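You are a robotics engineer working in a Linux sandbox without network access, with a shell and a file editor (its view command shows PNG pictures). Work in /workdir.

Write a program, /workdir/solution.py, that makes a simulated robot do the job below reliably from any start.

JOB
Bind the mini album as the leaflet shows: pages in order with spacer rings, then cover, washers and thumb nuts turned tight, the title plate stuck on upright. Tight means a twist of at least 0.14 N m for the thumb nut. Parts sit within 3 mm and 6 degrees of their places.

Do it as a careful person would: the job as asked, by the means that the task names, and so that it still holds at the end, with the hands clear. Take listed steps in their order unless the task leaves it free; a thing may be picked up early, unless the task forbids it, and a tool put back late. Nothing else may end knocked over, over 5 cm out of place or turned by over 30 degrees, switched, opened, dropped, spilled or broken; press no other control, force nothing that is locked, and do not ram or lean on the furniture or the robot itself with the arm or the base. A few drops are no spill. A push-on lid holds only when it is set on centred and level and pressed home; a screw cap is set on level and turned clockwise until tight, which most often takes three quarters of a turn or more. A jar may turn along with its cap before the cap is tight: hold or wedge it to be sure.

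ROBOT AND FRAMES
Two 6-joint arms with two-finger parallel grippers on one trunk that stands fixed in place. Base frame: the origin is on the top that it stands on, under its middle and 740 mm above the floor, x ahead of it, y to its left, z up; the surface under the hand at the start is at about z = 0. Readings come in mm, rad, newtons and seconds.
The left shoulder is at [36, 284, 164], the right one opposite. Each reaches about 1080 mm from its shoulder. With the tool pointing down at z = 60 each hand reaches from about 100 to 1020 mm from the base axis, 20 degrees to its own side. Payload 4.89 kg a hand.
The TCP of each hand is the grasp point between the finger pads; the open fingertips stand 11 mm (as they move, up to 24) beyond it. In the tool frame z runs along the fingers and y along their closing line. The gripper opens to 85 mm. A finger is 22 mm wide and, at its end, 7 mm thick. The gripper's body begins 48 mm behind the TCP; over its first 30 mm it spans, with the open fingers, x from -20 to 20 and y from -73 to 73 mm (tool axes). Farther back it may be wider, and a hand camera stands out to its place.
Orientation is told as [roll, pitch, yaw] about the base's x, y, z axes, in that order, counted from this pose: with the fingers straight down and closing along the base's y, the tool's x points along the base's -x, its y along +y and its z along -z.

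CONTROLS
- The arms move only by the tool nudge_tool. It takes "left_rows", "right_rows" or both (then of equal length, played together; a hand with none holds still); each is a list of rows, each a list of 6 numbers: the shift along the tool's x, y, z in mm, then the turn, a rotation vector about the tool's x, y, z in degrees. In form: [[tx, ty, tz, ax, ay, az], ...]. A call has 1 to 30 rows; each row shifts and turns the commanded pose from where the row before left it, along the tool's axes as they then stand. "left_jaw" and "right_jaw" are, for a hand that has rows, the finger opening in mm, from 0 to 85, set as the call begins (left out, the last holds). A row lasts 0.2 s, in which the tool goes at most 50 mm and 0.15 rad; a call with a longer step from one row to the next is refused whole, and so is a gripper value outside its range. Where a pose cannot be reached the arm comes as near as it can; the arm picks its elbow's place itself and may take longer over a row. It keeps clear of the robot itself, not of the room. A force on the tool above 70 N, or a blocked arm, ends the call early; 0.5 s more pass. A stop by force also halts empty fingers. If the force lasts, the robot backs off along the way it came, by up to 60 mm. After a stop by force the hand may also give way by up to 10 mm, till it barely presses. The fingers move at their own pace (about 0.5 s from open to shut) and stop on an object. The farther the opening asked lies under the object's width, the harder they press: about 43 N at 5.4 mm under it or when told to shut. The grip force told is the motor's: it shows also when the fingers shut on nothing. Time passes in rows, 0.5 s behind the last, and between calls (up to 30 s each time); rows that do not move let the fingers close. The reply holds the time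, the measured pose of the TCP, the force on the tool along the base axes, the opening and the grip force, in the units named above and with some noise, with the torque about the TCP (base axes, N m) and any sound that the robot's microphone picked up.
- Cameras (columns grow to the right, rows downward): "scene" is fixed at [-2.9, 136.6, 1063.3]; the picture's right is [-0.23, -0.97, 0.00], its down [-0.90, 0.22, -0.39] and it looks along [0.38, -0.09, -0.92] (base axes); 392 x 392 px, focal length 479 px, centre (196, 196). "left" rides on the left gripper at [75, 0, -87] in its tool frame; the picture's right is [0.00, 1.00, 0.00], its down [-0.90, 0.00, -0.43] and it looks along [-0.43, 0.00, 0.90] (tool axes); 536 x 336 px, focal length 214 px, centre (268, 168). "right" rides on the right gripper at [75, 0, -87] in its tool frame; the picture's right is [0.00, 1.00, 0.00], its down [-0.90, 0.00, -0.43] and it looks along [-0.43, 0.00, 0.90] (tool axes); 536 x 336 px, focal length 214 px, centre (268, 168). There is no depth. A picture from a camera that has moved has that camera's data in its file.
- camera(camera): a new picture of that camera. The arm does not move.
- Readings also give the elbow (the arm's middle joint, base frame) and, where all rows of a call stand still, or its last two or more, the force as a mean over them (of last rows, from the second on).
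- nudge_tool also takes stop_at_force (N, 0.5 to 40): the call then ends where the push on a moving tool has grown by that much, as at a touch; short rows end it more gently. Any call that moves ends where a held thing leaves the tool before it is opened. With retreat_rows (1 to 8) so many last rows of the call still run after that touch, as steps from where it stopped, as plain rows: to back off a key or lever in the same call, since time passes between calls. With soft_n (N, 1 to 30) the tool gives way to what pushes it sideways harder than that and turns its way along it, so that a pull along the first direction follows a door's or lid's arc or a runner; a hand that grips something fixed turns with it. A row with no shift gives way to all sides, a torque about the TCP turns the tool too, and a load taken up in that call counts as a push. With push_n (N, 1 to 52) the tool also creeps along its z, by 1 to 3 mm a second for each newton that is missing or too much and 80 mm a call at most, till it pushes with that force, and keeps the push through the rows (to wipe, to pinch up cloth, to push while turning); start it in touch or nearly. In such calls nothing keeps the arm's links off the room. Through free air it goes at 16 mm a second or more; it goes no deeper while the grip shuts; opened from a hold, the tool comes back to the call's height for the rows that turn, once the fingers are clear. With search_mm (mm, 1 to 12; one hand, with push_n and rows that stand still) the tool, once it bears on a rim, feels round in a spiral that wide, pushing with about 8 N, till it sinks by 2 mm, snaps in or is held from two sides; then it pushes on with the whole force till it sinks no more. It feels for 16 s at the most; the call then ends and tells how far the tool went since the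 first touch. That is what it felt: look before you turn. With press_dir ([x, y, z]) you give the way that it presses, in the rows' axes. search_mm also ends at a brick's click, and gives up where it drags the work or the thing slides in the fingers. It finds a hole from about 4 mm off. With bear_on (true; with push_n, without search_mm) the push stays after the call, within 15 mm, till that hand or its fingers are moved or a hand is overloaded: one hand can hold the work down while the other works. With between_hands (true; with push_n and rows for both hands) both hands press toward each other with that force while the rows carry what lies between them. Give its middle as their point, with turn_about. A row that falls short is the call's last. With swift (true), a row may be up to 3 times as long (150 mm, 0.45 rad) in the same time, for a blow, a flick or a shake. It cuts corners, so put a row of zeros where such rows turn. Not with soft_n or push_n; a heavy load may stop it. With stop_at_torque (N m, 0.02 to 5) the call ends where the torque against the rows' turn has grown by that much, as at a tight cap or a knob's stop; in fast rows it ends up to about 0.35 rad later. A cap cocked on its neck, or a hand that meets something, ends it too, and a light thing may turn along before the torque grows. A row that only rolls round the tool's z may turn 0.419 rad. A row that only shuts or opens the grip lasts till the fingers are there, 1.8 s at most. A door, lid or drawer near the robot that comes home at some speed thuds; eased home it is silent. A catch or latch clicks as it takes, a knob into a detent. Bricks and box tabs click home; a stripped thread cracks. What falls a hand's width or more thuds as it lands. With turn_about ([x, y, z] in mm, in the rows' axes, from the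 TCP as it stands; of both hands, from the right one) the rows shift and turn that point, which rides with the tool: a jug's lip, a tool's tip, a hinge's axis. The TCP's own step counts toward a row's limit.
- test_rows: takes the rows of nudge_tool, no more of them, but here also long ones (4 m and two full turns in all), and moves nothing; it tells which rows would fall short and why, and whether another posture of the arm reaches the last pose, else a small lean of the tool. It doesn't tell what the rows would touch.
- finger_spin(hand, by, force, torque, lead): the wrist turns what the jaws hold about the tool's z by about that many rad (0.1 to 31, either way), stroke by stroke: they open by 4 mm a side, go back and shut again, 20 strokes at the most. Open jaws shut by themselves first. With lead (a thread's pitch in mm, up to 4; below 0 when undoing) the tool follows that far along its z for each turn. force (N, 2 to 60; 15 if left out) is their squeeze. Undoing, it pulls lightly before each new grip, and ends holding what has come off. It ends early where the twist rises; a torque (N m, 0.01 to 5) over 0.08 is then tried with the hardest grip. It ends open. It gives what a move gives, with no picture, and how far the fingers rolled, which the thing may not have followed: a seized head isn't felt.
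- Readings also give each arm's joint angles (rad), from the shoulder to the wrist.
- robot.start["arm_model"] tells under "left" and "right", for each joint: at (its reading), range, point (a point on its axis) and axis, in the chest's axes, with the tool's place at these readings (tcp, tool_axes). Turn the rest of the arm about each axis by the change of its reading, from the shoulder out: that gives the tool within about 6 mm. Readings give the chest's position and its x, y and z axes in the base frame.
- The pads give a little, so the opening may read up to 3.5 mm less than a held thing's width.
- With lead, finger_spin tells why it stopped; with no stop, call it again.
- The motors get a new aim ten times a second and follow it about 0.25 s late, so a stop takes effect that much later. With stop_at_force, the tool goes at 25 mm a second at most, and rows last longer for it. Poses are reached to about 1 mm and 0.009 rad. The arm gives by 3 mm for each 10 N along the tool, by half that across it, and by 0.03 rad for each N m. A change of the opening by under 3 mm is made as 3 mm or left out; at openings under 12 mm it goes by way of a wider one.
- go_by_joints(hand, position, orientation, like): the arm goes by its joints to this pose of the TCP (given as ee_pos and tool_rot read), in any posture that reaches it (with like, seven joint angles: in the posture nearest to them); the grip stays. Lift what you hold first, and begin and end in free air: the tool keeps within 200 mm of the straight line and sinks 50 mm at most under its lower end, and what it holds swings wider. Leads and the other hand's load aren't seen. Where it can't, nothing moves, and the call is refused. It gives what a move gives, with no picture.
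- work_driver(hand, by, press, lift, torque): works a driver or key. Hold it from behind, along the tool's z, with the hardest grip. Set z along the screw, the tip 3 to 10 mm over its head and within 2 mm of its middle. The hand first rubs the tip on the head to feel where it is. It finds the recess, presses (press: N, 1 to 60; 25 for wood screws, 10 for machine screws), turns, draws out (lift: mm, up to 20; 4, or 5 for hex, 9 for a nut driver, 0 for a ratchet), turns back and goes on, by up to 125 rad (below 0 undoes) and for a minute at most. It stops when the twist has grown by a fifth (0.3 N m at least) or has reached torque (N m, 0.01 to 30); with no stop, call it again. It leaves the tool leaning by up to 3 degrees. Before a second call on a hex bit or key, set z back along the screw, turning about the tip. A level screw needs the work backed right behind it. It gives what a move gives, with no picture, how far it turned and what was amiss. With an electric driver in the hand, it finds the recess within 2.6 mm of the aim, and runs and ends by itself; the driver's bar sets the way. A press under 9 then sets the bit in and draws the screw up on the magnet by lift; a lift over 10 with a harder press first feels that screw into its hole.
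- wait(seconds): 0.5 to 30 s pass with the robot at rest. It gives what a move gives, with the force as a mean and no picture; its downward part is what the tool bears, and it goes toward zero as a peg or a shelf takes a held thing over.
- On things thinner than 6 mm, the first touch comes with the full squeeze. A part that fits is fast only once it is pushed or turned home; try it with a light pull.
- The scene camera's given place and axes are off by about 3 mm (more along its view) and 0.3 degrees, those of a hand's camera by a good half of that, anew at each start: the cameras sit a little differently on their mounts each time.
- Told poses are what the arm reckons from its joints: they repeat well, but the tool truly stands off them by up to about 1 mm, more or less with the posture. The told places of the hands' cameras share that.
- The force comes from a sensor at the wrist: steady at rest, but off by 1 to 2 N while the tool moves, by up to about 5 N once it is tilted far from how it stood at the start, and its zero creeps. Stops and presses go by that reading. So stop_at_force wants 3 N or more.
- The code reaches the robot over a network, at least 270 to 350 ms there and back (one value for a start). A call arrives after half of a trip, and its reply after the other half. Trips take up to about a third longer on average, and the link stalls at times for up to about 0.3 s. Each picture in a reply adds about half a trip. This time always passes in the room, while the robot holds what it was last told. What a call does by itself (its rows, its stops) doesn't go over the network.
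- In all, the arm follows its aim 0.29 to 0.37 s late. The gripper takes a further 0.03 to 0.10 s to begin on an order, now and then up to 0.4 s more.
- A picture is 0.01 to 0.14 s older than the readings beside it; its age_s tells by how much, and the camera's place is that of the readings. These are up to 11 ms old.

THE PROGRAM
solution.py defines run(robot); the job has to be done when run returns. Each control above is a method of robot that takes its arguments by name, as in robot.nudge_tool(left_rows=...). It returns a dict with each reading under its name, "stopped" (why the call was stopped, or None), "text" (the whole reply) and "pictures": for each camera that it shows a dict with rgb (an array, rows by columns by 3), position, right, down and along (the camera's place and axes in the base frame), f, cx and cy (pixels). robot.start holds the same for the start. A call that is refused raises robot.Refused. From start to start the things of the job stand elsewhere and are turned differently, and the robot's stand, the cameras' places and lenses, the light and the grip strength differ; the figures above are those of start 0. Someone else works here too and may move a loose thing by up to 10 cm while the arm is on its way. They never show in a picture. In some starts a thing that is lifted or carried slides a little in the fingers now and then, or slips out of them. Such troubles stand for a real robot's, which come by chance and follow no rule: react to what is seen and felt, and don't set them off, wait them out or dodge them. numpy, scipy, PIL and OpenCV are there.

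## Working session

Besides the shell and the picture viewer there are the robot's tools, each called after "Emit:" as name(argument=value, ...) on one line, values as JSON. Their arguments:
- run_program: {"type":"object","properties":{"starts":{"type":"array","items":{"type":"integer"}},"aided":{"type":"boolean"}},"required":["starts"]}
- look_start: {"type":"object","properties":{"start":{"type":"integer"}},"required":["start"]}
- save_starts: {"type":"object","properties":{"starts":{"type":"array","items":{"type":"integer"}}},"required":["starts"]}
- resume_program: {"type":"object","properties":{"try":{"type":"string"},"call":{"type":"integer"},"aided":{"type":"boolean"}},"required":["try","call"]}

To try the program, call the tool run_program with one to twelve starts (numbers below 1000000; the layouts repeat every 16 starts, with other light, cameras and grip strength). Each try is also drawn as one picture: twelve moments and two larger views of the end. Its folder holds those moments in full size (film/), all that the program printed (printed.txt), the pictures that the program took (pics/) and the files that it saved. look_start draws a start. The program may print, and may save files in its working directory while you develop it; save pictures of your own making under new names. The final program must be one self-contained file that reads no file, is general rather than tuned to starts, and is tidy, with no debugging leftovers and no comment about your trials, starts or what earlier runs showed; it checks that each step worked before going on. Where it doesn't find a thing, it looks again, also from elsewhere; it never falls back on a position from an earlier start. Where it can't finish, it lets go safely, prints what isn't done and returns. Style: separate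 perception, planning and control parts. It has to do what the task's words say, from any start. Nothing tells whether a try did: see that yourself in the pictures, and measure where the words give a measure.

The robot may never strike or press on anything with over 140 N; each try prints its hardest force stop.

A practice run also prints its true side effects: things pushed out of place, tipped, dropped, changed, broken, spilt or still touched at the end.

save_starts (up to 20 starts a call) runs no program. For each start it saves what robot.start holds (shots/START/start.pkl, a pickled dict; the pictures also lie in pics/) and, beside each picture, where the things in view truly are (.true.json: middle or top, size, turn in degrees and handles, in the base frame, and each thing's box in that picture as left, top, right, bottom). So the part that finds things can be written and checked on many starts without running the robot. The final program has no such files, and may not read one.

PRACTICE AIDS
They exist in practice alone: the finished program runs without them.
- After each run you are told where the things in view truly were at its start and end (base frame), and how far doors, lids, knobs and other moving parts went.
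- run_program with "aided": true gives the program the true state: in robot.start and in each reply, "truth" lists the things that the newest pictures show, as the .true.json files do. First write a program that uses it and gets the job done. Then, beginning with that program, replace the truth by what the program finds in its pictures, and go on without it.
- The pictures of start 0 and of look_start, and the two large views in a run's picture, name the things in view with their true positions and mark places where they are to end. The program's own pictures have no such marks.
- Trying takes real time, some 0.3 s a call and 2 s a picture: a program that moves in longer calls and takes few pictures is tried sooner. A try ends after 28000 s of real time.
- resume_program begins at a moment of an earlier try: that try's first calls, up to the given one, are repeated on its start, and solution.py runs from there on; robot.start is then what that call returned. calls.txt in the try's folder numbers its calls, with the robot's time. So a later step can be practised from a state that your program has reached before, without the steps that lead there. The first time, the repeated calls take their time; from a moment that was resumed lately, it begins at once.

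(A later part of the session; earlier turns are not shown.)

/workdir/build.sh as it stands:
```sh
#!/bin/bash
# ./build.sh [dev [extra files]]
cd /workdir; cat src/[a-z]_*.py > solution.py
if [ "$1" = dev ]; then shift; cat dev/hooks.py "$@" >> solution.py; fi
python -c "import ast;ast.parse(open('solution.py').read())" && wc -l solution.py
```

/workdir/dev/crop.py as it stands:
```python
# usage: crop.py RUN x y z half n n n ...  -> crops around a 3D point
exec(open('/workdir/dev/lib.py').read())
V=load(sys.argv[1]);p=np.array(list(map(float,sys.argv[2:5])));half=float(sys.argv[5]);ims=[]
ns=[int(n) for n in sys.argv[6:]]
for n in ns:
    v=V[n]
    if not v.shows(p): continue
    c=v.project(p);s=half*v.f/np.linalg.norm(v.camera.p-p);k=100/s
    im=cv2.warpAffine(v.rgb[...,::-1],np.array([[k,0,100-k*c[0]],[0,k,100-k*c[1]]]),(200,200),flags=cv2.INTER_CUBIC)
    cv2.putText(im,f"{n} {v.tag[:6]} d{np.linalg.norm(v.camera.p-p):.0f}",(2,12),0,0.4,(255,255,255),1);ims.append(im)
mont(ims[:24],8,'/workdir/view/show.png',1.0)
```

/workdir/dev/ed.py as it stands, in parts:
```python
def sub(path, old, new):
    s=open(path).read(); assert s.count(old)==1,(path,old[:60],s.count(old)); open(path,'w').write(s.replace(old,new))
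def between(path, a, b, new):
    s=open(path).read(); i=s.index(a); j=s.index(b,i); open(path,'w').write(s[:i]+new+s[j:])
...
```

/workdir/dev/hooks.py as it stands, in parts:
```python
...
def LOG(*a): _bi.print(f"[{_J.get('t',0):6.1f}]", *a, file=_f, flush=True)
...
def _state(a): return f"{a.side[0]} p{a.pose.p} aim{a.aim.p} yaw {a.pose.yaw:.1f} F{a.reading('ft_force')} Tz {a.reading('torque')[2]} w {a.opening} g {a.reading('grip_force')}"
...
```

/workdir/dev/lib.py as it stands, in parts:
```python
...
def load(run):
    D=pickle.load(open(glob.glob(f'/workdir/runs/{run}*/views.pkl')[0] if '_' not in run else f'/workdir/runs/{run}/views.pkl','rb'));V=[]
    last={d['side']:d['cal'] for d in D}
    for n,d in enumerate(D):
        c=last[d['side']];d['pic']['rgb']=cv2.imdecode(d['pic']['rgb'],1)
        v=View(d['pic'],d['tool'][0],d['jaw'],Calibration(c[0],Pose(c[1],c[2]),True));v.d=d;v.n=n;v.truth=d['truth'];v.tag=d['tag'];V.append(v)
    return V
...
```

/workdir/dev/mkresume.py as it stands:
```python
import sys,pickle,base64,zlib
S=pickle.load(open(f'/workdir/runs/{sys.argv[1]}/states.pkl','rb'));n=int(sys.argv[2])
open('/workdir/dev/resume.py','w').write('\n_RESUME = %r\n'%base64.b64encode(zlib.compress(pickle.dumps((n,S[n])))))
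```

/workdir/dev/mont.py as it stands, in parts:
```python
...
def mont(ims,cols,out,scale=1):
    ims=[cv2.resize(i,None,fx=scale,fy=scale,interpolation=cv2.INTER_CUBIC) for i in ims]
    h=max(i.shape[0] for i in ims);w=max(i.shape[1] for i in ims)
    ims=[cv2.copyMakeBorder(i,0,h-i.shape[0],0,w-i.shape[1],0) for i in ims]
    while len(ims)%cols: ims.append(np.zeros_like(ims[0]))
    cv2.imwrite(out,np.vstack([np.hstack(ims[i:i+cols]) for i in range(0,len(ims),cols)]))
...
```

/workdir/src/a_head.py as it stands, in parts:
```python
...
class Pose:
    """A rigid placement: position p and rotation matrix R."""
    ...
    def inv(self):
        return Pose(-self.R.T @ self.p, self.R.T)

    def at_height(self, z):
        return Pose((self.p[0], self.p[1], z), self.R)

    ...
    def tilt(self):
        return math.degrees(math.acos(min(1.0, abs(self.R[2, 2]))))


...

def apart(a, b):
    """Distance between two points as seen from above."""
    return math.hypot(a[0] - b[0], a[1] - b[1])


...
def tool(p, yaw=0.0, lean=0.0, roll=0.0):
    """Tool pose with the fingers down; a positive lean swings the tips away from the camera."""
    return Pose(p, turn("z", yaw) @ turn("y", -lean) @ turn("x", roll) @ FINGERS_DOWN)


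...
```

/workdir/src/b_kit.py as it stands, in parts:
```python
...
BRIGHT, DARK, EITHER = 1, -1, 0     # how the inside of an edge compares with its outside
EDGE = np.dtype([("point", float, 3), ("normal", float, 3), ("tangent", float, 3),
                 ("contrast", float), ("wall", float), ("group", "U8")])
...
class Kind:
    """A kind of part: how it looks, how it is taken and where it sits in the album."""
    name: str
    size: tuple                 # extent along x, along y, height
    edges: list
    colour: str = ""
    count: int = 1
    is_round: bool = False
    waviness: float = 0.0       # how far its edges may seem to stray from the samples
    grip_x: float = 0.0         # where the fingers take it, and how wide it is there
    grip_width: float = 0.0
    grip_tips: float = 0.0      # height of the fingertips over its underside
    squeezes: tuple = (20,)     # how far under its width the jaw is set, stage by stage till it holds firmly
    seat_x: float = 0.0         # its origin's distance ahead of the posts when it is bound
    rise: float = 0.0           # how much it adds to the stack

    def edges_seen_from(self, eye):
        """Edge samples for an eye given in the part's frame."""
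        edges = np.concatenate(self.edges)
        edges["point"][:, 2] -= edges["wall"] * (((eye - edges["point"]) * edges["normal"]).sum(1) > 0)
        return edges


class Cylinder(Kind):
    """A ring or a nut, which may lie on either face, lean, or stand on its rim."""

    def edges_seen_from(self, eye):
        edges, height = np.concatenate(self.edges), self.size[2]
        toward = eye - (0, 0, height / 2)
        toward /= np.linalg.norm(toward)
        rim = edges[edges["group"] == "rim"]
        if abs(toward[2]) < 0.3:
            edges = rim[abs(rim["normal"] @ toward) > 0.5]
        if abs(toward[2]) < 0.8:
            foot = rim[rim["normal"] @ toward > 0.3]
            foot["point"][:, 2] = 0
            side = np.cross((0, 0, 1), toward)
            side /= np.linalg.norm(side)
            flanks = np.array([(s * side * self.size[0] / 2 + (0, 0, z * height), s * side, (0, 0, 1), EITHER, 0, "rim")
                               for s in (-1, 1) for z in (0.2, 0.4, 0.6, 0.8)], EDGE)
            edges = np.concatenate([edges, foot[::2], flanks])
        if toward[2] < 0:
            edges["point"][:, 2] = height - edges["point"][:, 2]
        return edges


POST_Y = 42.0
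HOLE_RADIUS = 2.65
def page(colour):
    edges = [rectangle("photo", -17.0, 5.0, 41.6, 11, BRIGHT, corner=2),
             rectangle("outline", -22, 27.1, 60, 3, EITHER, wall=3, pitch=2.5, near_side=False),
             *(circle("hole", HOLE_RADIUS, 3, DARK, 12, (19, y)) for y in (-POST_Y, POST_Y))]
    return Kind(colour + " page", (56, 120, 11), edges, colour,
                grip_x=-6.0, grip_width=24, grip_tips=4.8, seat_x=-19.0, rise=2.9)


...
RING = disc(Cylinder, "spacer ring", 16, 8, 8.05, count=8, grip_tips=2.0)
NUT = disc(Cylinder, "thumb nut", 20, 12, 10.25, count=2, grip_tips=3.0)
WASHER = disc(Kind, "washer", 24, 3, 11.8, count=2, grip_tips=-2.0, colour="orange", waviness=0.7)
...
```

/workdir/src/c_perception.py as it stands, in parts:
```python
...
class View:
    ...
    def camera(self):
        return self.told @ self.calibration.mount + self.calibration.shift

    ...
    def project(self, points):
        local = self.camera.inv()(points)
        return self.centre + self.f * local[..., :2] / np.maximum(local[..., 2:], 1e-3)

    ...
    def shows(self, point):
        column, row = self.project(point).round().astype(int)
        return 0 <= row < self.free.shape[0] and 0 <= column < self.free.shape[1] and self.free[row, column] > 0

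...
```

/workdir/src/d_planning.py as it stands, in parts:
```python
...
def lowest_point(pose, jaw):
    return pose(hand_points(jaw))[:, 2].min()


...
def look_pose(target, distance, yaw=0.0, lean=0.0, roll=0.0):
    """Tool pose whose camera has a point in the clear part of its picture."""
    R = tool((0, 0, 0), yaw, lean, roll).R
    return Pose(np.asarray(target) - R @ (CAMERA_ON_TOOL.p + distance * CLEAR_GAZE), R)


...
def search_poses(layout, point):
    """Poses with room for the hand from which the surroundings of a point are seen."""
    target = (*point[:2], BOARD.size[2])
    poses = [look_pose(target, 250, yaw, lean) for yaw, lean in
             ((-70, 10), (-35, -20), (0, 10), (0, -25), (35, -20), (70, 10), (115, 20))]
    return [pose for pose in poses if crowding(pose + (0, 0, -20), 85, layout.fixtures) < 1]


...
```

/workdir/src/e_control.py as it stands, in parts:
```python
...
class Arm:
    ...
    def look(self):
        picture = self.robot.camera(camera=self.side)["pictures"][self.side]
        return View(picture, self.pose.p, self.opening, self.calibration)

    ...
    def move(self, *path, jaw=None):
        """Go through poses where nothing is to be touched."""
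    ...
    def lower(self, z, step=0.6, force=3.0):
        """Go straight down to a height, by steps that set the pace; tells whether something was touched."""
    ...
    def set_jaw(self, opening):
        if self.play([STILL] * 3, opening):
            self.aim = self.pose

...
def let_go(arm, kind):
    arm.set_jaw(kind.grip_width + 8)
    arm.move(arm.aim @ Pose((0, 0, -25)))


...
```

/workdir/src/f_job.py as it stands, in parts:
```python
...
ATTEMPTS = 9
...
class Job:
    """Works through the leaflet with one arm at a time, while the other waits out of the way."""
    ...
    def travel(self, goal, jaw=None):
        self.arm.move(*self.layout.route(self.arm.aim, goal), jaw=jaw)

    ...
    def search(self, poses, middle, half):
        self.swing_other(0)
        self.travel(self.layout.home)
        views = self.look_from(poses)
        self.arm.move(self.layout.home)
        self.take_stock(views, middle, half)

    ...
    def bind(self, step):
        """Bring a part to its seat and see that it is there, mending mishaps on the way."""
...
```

```bash
cd /workdir && grep -h -B0 "left the tool\|shifted in\|has left the" runs/0{1,2,3}*/log.txt 2>/dev/null | grep ">>" | cut -c1-120 | sort | uniq | head -20; for f in $(grep -l "left the tool" runs/0*/log.txt); do echo $f; grep -B4 "text.*left the tool" $f | grep "took\|text" | cut -c1-130; grep -A40 "text.*left the tool" $f | grep "again" | head -1 | cut -c1-110; done
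```

```text
[  90.1] >> orange page at 12 mm: the left arm stopped: stopped in row 5 (left hand): the held thing left the tool; the 
[  96.7] >> orange page at 12 mm: the left arm stopped: stopped in row 8 (left hand): the held thing left the tool; the 
[ 148.2] >> spacer ring on the left post at 15 mm: it has shifted in the fingers
[ 465.6] >> yellow page at 34 mm: it has shifted in the fingers
[ 467.4] >> yellow page at 34 mm: the right arm stopped: stopped in row 1 (right hand): the held thing left the tool; th
[ 621.3] >> purple page at 44 mm: it has shifted in the fingers
[ 748.7] >> spacer ring on the right post at 47 mm: it has shifted in the fingers
[ 781.2] >> spacer ring on the left post at 47 mm: it has shifted in the fingers
[ 820.7] >> thumb nut on the left post at 62 mm: the left arm stopped: stopped in row 4 (left hand): the held thing left
[1033.8] >> thumb nut on the right post at 62 mm: the left arm stopped: stopped in row 10 (left hand): the held thing le
[1045.7] >> cover at 55 mm: the left arm stopped: stopped in row 9 (left hand): the held thing left the tool; the comman
[1356.8] >> washer on the left post at 59 mm: it has shifted in the fingers
[1419.8] >> washer on the left post at 59 mm: it has shifted in the fingers
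[1480.1] >> washer on the left post at 59 mm: the left arm stopped: stopped in row 3 (left hand): the held thing left th
runs/011_start0/log.txt
runs/012_start0/log.txt
runs/012_start4/log.txt
runs/013_start0/log.txt
runs/013_start1/log.txt
runs/013_start13/log.txt
runs/013_start4/log.txt
runs/016_start0/log.txt
[ 462.6]    took yellow page shift 0 r p[465.4 340.   45.1] aim[465.34 339.48  45.45] yaw 90.1 F[-0.5, 0.7, -0.4] Tz 0.01 w 24.1 g
[ 467.4]    text r p[369.3  94.7 122.4] aim[365.24  85.49 122.1 ] yaw 91.1 F[-0.3, 0.4, -0.6] Tz -0.01 w 16.1 g 0.0 ['stopped in r
runs/016_start2/log.txt
[1008.0]    text l p[409.3 211.1  74.4] aim[452.55 221.36 134.08] yaw 15.2 F[-0.4, -0.2, -0.4] Tz 0.02 w 34.8 g 0.0 ['hardest pres
[1009.9]    text l p[408.7 211.5  51. ] aim[409.43 210.98  74.2 ] yaw 15.2 F[-0.4, -0.2, -0.2] Tz 0.01 w 34.8 g 0.1 ['hardest pres
[1012.2]    text l p[408.7 211.4  40.1] aim[409.24 211.06  50.74] yaw 15.2 F[-0.6, 0.1, -0.1] Tz 0.01 w 34.8 g 0.0 ['hardest press
[1014.3]    text l p[409.2 209.8  41.4] aim[409.24 211.06  39.68] yaw 15.1 F[0.3, -1.6, 0.6] Tz 0.0 w 14.0 g 1.7 ['hardest press o
[1473.9]    text l p[408. -28.  48.] aim[408.08 -28.09  72.46] yaw -74.9 F[-0.6, -0.2, -0.1] Tz 0.01 w 35.2 g 0.0 ['hardest press 
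[1476.2]    text l p[408.  -28.2  37.9] aim[408.21 -27.97  48.11] yaw -74.9 F[-0.2, -0.3, -0.6] Tz 0.02 w 35.2 g 0.1 ['hardest pre
[1478.7]    text l p[408.2 -27.8  38.1] aim[408.21 -27.97  37.13] yaw -74.9 F[-0.2, 1.0, 1.9] Tz 0.03 w 24.4 g 30.3 ['hardest pres
[1478.7]    took washer shift 0 l p[408.2 -27.8  38.1] aim[408.21 -27.97  37.13] yaw -74.9 F[-0.2, 1.0, 1.9] Tz 0.03 w 24.4 g 30.3
[1480.1]    text l p[407.8 -27.1 119.1] aim[408.21 -27.97  37.13] yaw -74.9 F[-0.2, -0.6, -0.4] Tz -0.01 w 15.9 g 0.0 ['hardest pr
[1662.7]    text l p[400.7 -14.1  68.1] aim[423.18 -53.63 128.4 ] yaw -60.0 F[-0.7, 0.2, -0.5] Tz 0.01 w 35.6 g 0.0 ['hardest pres
[1664.7]    text l p[400.7 -14.5  44.7] aim[400.72 -14.51  68.34] yaw -60.0 F[0.0, 0.5, -0.5] Tz 0.0 w 35.6 g 0.1 ['hardest press 
[1666.9]    text l p[400.6 -14.4  33.6] aim[400.72 -14.5   44.46] yaw -60.0 F[0.0, -0.2, -0.6] Tz 0.02 w 35.6 g 0.0 ['hardest pres
[1668.3]    text l p[400.8 -14.4  34.9] aim[400.72 -14.5   33.4 ] yaw -60.0 F[-0.7, 0.8, 2.6] Tz 0.0 w 14.4 g 0.1 ['hardest press 
[1047.8]    again #141 washer [410.32 206.95  17.59] yaw -0.0 tilt 0 {'hole': 1.0, 'rim': 0.84} seen 1.0 moved
runs/019_start6/log.txt
[  94.2]    took orange page shift 0 l p[ 364.3 -219.4   44.3] aim[ 364.7  -219.85   44.94] yaw -89.9 F[-1.4, 0.2, 0.3] Tz 0.0 w 2
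[  96.7]    text l p[364.4   2.8 122.1] aim[ 364.7  -219.85   44.94] yaw -89.9 F[-1.5, 1.0, 0.2] Tz -0.01 w 16.1 g 0.1 ['stopped i
[ 151.9]    again #31 orange page [360.31 -59.73  15.54] yaw 6.6 tilt 0 {'hole': 1.0, 'outline': 0.98, 'photo'
runs/019_start8/log.txt
[1045.7]    text l p[317.7  86.8  70.2] aim[317.82  86.61  75.77] yaw -90.9 F[1.2, 0.3, 1.1] Tz -0.03 w 54.8 g 1.1 ['stopped in ro
[1176.5]    again #162 cover [ 423.13 -168.7    17.87] yaw -0.7 tilt 0 {'frame': 0.99, 'outline': 1.0} seen 1.
runs/028_start0/log.txt
[ 819.0]    took thumb nut shift 0 l p[470.8 144.6  34.3] aim[470.79 144.76  34.37] yaw -0.0 F[0.6, 0.2, 1.0] Tz 0.0 w 20.3 g 43.2
[ 820.7]    text l p[403.7 129.  122.4] aim[470.79 144.76  34.37] yaw 0.0 F[0.4, 0.0, 0.4] Tz -0.02 w 0.0 g 34.8 ['stopped in row 
[ 871.2]    again #119 thumb nut [467.13 122.17  14.35] yaw 0.0 tilt 0 {'hole': 1.0, 'rim': 1.0} seen 1.0 move
runs/028_start12/log.txt
[  83.6]    text l p[ 314.9 -170.5   64.8] aim[ 314.8  -169.97   80.63] yaw -90.1 F[0.5, 0.4, -0.1] Tz 0.0 w 35.1 g 0.0 ['head pan
[  86.6]    text l p[ 314.8 -170.3   45.9] aim[ 314.81 -170.11   64.54] yaw -90.1 F[-0.2, -0.5, 0.4] Tz 0.0 w 35.1 g 0.0 ['head pa
[  88.3]    text l p[ 314.7 -170.3   46. ] aim[ 314.81 -170.11   45.47] yaw -90.1 F[-0.1, 0.5, 0.9] Tz 0.0 w 24.1 g 33.9 ['head pa
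[  88.3]    took orange page shift 0 l p[ 314.7 -170.3   46. ] aim[ 314.81 -170.11   45.47] yaw -90.1 F[-0.1, 0.5, 0.9] Tz 0.0 w 2
[  90.1]    text l p[315.4 -74.8 122.2] aim[ 314.81 -170.11   45.47] yaw -90.1 F[0.2, -0.2, 0.1] Tz 0.01 w 4.9 g 0.1 ['head pan, t
[ 144.6]    again #31 orange page [ 310.01 -139.52   22.25] yaw -7.4 tilt 0 {'hole': 0.96, 'outline': 0.94, 'p
runs/028_start15/log.txt
[ 696.8]    text l p[127.7 181.6  28.4] aim[127.08 181.41  28.79] yaw -0.0 F[0.3, 0.9, 0.4] Tz 0.03 w 0.0 g 24.6 ['stopped in row 
[1100.3]    text l p[ 80.2 196.3  28.4] aim[ 80.07 196.22  28.89] yaw -0.1 F[-0.2, 0.5, 0.2] Tz 0.02 w 0.0 g 26.5 ['stopped in row
[ 769.7]    again #107 spacer ring [105.62 189.92   3.92] yaw 0.0 tilt 0 {'hole': 1.0, 'rim': 0.91} seen 1.0 m
runs/039_start29/log.txt
[1028.5]    took thumb nut shift 7.0 l p[543.4 229.4  28.2] aim[543.79 228.72  27.81] yaw -60.1 F[1.0, 0.8, 0.0] Tz -0.04 w 20.9 g
[1033.8]    text l p[400.9 111.  122.5] aim[543.79 228.72  27.81] yaw -32.0 F[0.3, 1.0, 0.1] Tz -0.02 w 0.0 g 25.8 ['heard: thud',
[1211.6]    again #154 thumb nut [427.28 168.7   16.87] yaw -172.5 tilt 83 {'rim': 0.43} seen 0.8 moved [ 0.93
```

```bash
cd /workdir && python dev/mkresume.py 039_start29 659 && cat > dev/x.py <<'EOF'

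def _t(job, tag):
    v = job.arm.look()
    LOG('##', tag, v.n, [(t['centre'], t['yaw'], t['tilt']) for t in v.truth if 'nut' in t['name'] and t['centre'][2] < 50], _state(job.arm))
def _x(job):
    a = job.arm; step = job.to_do[0]
    def low(p, yaw, lean=0):
        q = tool(p, yaw, lean); return q @ Pose((0, 0, (9.3 - lowest_point(q, 20)) / q.R[2, 2]))
    g = low((426, 168, 18.5), 4); job.travel(g + (0, 0, 40), jaw=32); _t(job, 'before'); a.move(g); a.set_jaw(0)
    h = low((290, 20, 18.5), 94); job.travel(h + (0, 0, 10)); a.move(h + (0, 0, 0.3)); a.set_jaw(32); a.move(h + (0, 0, 30))
    for pose in [look_pose((290, 20, 18), 150, yaw, lean) for yaw, lean in ((90, 0), (90, 35), (90, -30), (0, 0), (-86, 0))]:
        a.move(pose); _t(job, 'rim')
    g = low((290, 20, 18.5), -86); a.move(g + (0, 0, 30), g); a.set_jaw(0); a.move(g + (0, 0, 60))
    hold = g.inv()((290, 20, 18.5)); R = tool((0, 0, 0), 0, -45).R
    h = Pose(np.array((290, 20, 0)) - R @ hold, R).at_height(9.3 - lowest_point(Pose(R=R), 20))
    a.move(h + (0, 0, 60), h + (0, 0, 10)); a.lower(h.p[2]); let_go(a, NUT); a.move(a.aim + (0, 0, 40))
    for pose in [look_pose((290, 20, 14), 150, yaw, lean) for yaw, lean in ((0, 0), (0, -35), (60, 0))]:
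        a.move(pose); _t(job, 'flat')
    job.is_upset = False; job.grasp = None
    job.search(search_poses(job.layout, (290, 20)), np.array((290, 20, 8.)), 140)
    global ATTEMPTS; ATTEMPTS = 1
    job.bind(step)
Job.run = _x
EOF
./build.sh dev dev/resume.py dev/x.py
```

```text
1620 solution.py
```

Emit:
resume_program(try="039_start29", call=659, aided=true)

```text
start 29: the program ran to its end; ended at 1286 s after 23 calls; force stops 0; side effects: none; picture: runs/042_start29/film.png
truly, at the start (base frame, mm): album page middle [370.0, -270.0, 21.0], turned -90.0 degrees; spacer ring middle [257.0, 153.0, 12.0], turned 63.0 degrees; album page middle [265.0, 240.0, 21.0], turned -90.0 degrees; spacer ring middle [205.0, 198.0, 12.0], turned -176.0 degrees; spacer ring middle [139.0, 52.0, 4.0], turned 50.0 degrees; album page middle [470.0, 240.0, 21.0], turned -90.0 degrees; spacer ring middle [322.0, 308.0, 12.0], turned -13.0 degrees; album page middle [265.0, -270.0, 21.0], turned -90.0 degrees; album front cover middle [471.0, -270.0, 18.0], turned -90.0 degrees; title plate middle [370.0, 240.0, 19.0], turned -90.0 degrees; flower washer middle [460.0, 110.0, 18.0], turned -90.0 degrees; flower washer middle [460.0, -140.0, 18.0], turned -90.0 degrees; thumb nut middle [429.0, 153.0, 14.0], turned 67.0 degrees; thumb nut middle [544.0, 228.0, 6.0], turned -174.0 degrees; album leaflet middle [616.0, -15.0, 133.0], turned -90.0 degrees; cotton napkin middle [354.0, -488.0, 23.0], its own corners [[360.0, -498.0, 1.0], [314.0, -584.0, 1.0], [379.0, -514.0, 1.0], [401.0, -366.0, 1.0]], 21% lying open
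truly, at the end (base frame, mm): album page middle [370.0, -15.0, 17.0], turned -90.0 degrees; album page middle [370.0, -16.0, 28.0], turned -90.0 degrees; album page middle [370.0, -16.0, 39.0], turned -90.0 degrees; album page middle [370.0, -15.0, 50.0], turned -91.0 degrees; album front cover middle [371.0, -16.0, 57.0], turned -90.0 degrees; title plate middle [370.0, 240.0, 19.0], turned -90.0 degrees; flower washer middle [390.0, -58.0, 60.0], turned -88.0 degrees; flower washer middle [390.0, 26.0, 60.0], turned -90.0 degrees; thumb nut middle [390.0, 26.0, 68.0], turned -49.0 degrees; thumb nut middle [250.0, 20.0, 18.0], turned 3.0 degrees; album back cover middle [370.0, -16.0, 40.0], turned -90.0 degrees; album project board middle [355.0, -15.0, 8.0], turned -90.0 degrees; album leaflet middle [616.0, -15.0, 133.0], turned -90.0 degrees
Stopped: the left arm stopped: it fell short
Stopped: the left arm stopped: it fell short
Not done: thumb nut on the right post at 62 mm; title plate at 59 mm
```

```bash
cd /workdir && grep -v "shift [0-9]* \[" runs/042_start29/log.txt | cut -c1-170 | head -40; python dev/crop.py 042_start29 290 20 16 22 1 2 3 4 5 6 7 8
```

```text
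[1243.4] ## before 0 [([426.0, 168.0, 19.0], -86.0, 90)] l p[425.7 168.3  73.1] aim[425.94 168.06  73.5 ] yaw 3.9 F[0.9, 0.6, 0.8] Tz 0.03 w 31.9 g 0.1
[1258.1] ## rim 1 [([261.0, 19.0, 19.0], 4.0, 90)] l p[290.   73.7  79.6] aim[290.    73.94  79.52] yaw 89.8 F[1.0, 0.3, 0.5] Tz 0.0 w 32.3 g 0.0
[1261.0] ## rim 2 [([261.0, 19.0, 19.0], 4.0, 90)] l p[290.3  29.1  99.6] aim[290.06  28.99  99.4 ] yaw 89.9 F[-1.3, 0.4, 0.9] Tz -0.1 w 32.3 g 0.0
[1264.5] ## rim 3 [([261.0, 19.0, 19.0], 4.0, 90)] l p[290.5  97.2  44.2] aim[290.    97.52  44.26] yaw 89.9 F[3.3, 0.8, 0.4] Tz -0.2 w 32.3 g 0.0
[1268.8] ## rim 4 [([261.0, 19.0, 19.0], 4.0, 90)] l p[344.3  20.4  79.5] aim[344.06  20.08  79.5 ] yaw -0.0 F[0.4, 1.1, 0.1] Tz 0.01 w 32.3 g 0.1
[1273.0] ## rim 5 [([261.0, 19.0, 19.0], 4.0, 90)] l p[294.6 -34.4  79.3] aim[293.93 -33.97  79.46] yaw -86.0 F[1.6, 1.0, 0.1] Tz 0.0 w 32.3 g 0.1
[1283.1] >> Stopped: the left arm stopped: it fell short
[1285.8] >> Stopped: the left arm stopped: it fell short
[1285.8] >> Not done: thumb nut on the right post at 62 mm; title plate at 59 mm
[1285.8] end, cpu 1.130303216Traceback (most recent call last):
  File "/workdir/dev/crop.py", line 6, in <module>
    v=V[n]
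      ~^^^
IndexError: list index out of range
```

View /workdir/view/show.png

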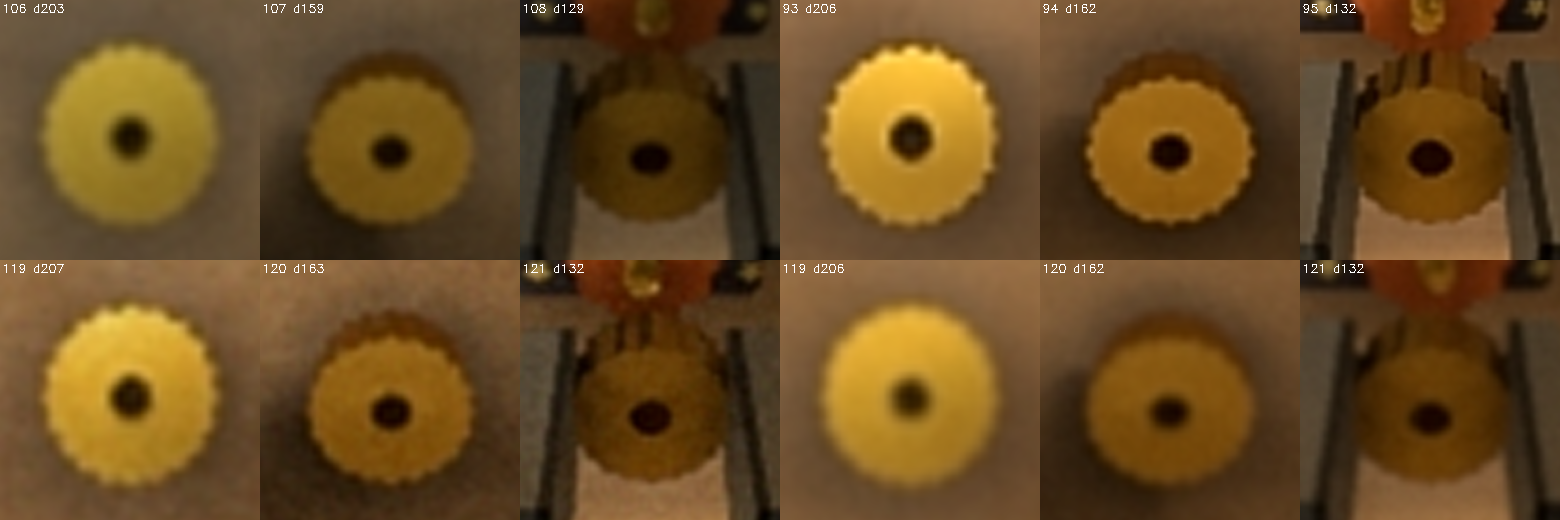

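```bash
cd /workdir && python dev/crop.py 042_start29 261 19 18.5 20 1 2 3 4 5; tail -9 runs/042_start29/full.txt | cut -c1-170
```

```text
670 1261.0 nudge_ l 6 {} [290.3, 29.1, 99.6] [-0.004, -0.607, 1.571] [-1.3, 0.4, 0.9] 32.3 0.0 []
672 1264.5 nudge_ l 10 {} [290.5, 97.2, 44.2] [0.0, 0.527, 1.569] [3.3, 0.8, 0.4] 32.3 0.0 []
674 1268.8 nudge_ l 14 {} [344.3, 20.4, 79.5] [-0.002, -0.002, 0.0] [0.4, 1.1, 0.1] 32.3 0.1 []
676 1273.0 nudge_ l 13 {} [294.6, -34.4, 79.3] [0.0, -0.002, -1.501] [1.6, 1.0, 0.1] 32.3 0.1 []
678 1275.3 nudge_ l 4 {} [289.9, 20.8, 33.8] [-0.002, -0.002, -1.501] [2.5, 1.0, 2.3] 32.8 0.1 []
679 1277.2 nudge_ l 3 {'left_jaw': 0.0} [289.8, 20.7, 33.8] [0.0, -0.002, -1.501] [1.6, 0.6, 0.2] 0.0 26.3 []
680 1278.8 nudge_ l 3 {} [289.8, 20.2, 93.4] [0.0, -0.002, -1.501] [1.2, 0.9, 0.0] 0.0 26.5 []
681 1283.1 nudge_ l 16 {} [302.4, 19.2, 48.3] [0.003, 0.743, 0.004] [1.4, -2.4, 16.7] 0.0 26.4 []
682 1285.8 nudge_ l 9 {'left_jaw': 60.0} [362.6, -13.8, 263.6] [0.001, 0.042, -0.002] [1.2, 0.7, 0.2] 60.5 0.1 []
```

View /workdir/view/show.png

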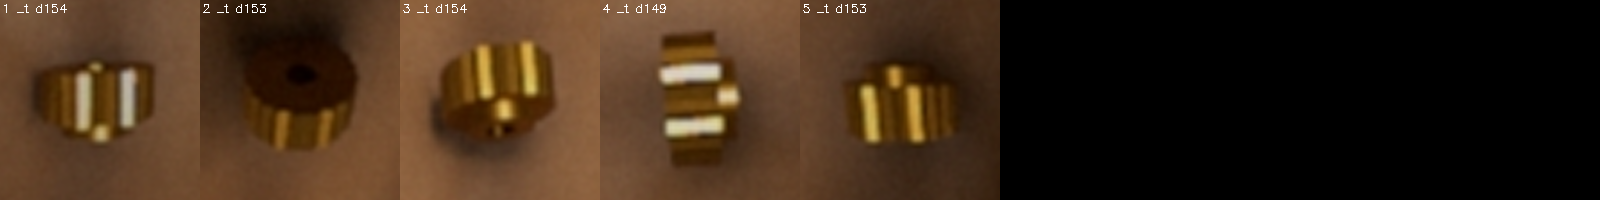

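```bash
cd /workdir && cp -r src src_039 && cat dev/ed.py && cat > /tmp/e2.py <<'EOF'
import sys; sys.path.insert(0,'dev')
from ed import *
# ---- geometry
sub(A,'''        return math.degrees(math.acos(min(1.0, abs(self.R[2, 2]))))''','''        return math.degrees(math.acos(np.clip(self.R[2, 2], -1, 1)))''')
sub(A,'''def apart(a, b):''','''def unit(vectors):
    return vectors / (np.linalg.norm(vectors, axis=-1, keepdims=True) + 1e-12)


def apart(a, b):''')
# ---- kit
sub(K,'''    rise: float = 0.0           # how much it adds to the stack

''','''    rise: float = 0.0           # how much it adds to the stack
    boxes: tuple = ()           # its bulk where that isn't its full size: (x of the middle, extent along x, y, z)
    collar: float = 0.0         # height of a narrower foot

    def tilt(self, pose):
        """How far it is from lying the right way up; a disc without a collar may lie on either face."""
        return min(pose.tilt, 180 - pose.tilt) if self.is_round and not self.collar else pose.tilt

''')
between(K,'class Cylinder(Kind):','POST_Y = 42.0','''class Cylinder(Kind):
    """A ring or a nut, which may lie on either face, lean, or stand on its rim."""

    def edges_seen_from(self, eye):
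        edges, height = np.concatenate(self.edges), self.size[2]
        toward = unit(eye - (0, 0, height / 2))
        rim = edges[edges["group"] == "rim"]
        if abs(toward[2]) < 0.3:
            edges = rim[abs(rim["normal"] @ toward) > 0.5]
        if abs(toward[2]) < 0.8:
            foot = rim[rim["normal"] @ toward > 0.3]
            foot["point"][:, 2] = self.collar
            side = unit(np.cross((0, 0, 1), toward))
            flanks = np.array([(s * side * self.size[0] / 2 + (0, 0, z), s * side, (0, 0, 1), EITHER, 0, "rim")
                               for s in (-1, 1) for z in np.linspace(self.collar, height, 6)[1:-1]], EDGE)
            edges = np.concatenate([edges, foot[::2], flanks])
        if toward[2] < 0:
            edges["point"][:, 2] = height + self.collar * (edges["group"] == "rim") - edges["point"][:, 2]
        return edges


''')
sub(K,'''edges, colour,
                grip_x=-6.0''','''edges, colour, boxes=((0, 56, 120, 3), (-6, 24, 86, 11)),
                grip_x=-6.0''')
sub(K,'10.25, count=2, grip_tips=3.0)','10.25, count=2, grip_tips=3.0, colour="yellow", collar=3.0)')
EOF
python /tmp/e2.py && cat > /tmp/t.py <<'EOF'
exec(open('/workdir/dev/lib.py').read())
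V=load('039_start29');p=np.array([426,168,18.5]);ims=[]
for v in V[113:160]:
    if v.shows(p) and len(ims)<16:
        pal=np.uint8([[90,110,140],[0,120,255],[0,200,0],[0,255,255],[200,0,200],[0,0,0],[230,230,230]])
        c=v.project(p);s=25*v.f/np.linalg.norm(v.camera.p-p);k=50/s;M=np.array([[k,0,50-k*c[0]],[0,k,50-k*c[1]]])
        ims.append(np.vstack([cv2.warpAffine(x,M,(100,100),flags=cv2.INTER_NEAREST) for x in (v.rgb[...,::-1],pal[v.colours])]))
mont(ims,16,'/workdir/view/show.png',1.0)
EOF
python /tmp/t.py
```

```text
def sub(path, old, new):
    s=open(path).read(); assert s.count(old)==1,(path,old[:60],s.count(old)); open(path,'w').write(s.replace(old,new))
def between(path, a, b, new):
    s=open(path).read(); i=s.index(a); j=s.index(b,i); open(path,'w').write(s[:i]+new+s[j:])
A,K,V,P,C,J,H='src/a_head.py','src/b_kit.py','src/c_perception.py','src/d_planning.py','src/e_control.py','src/f_job.py','dev/hooks.py'
```

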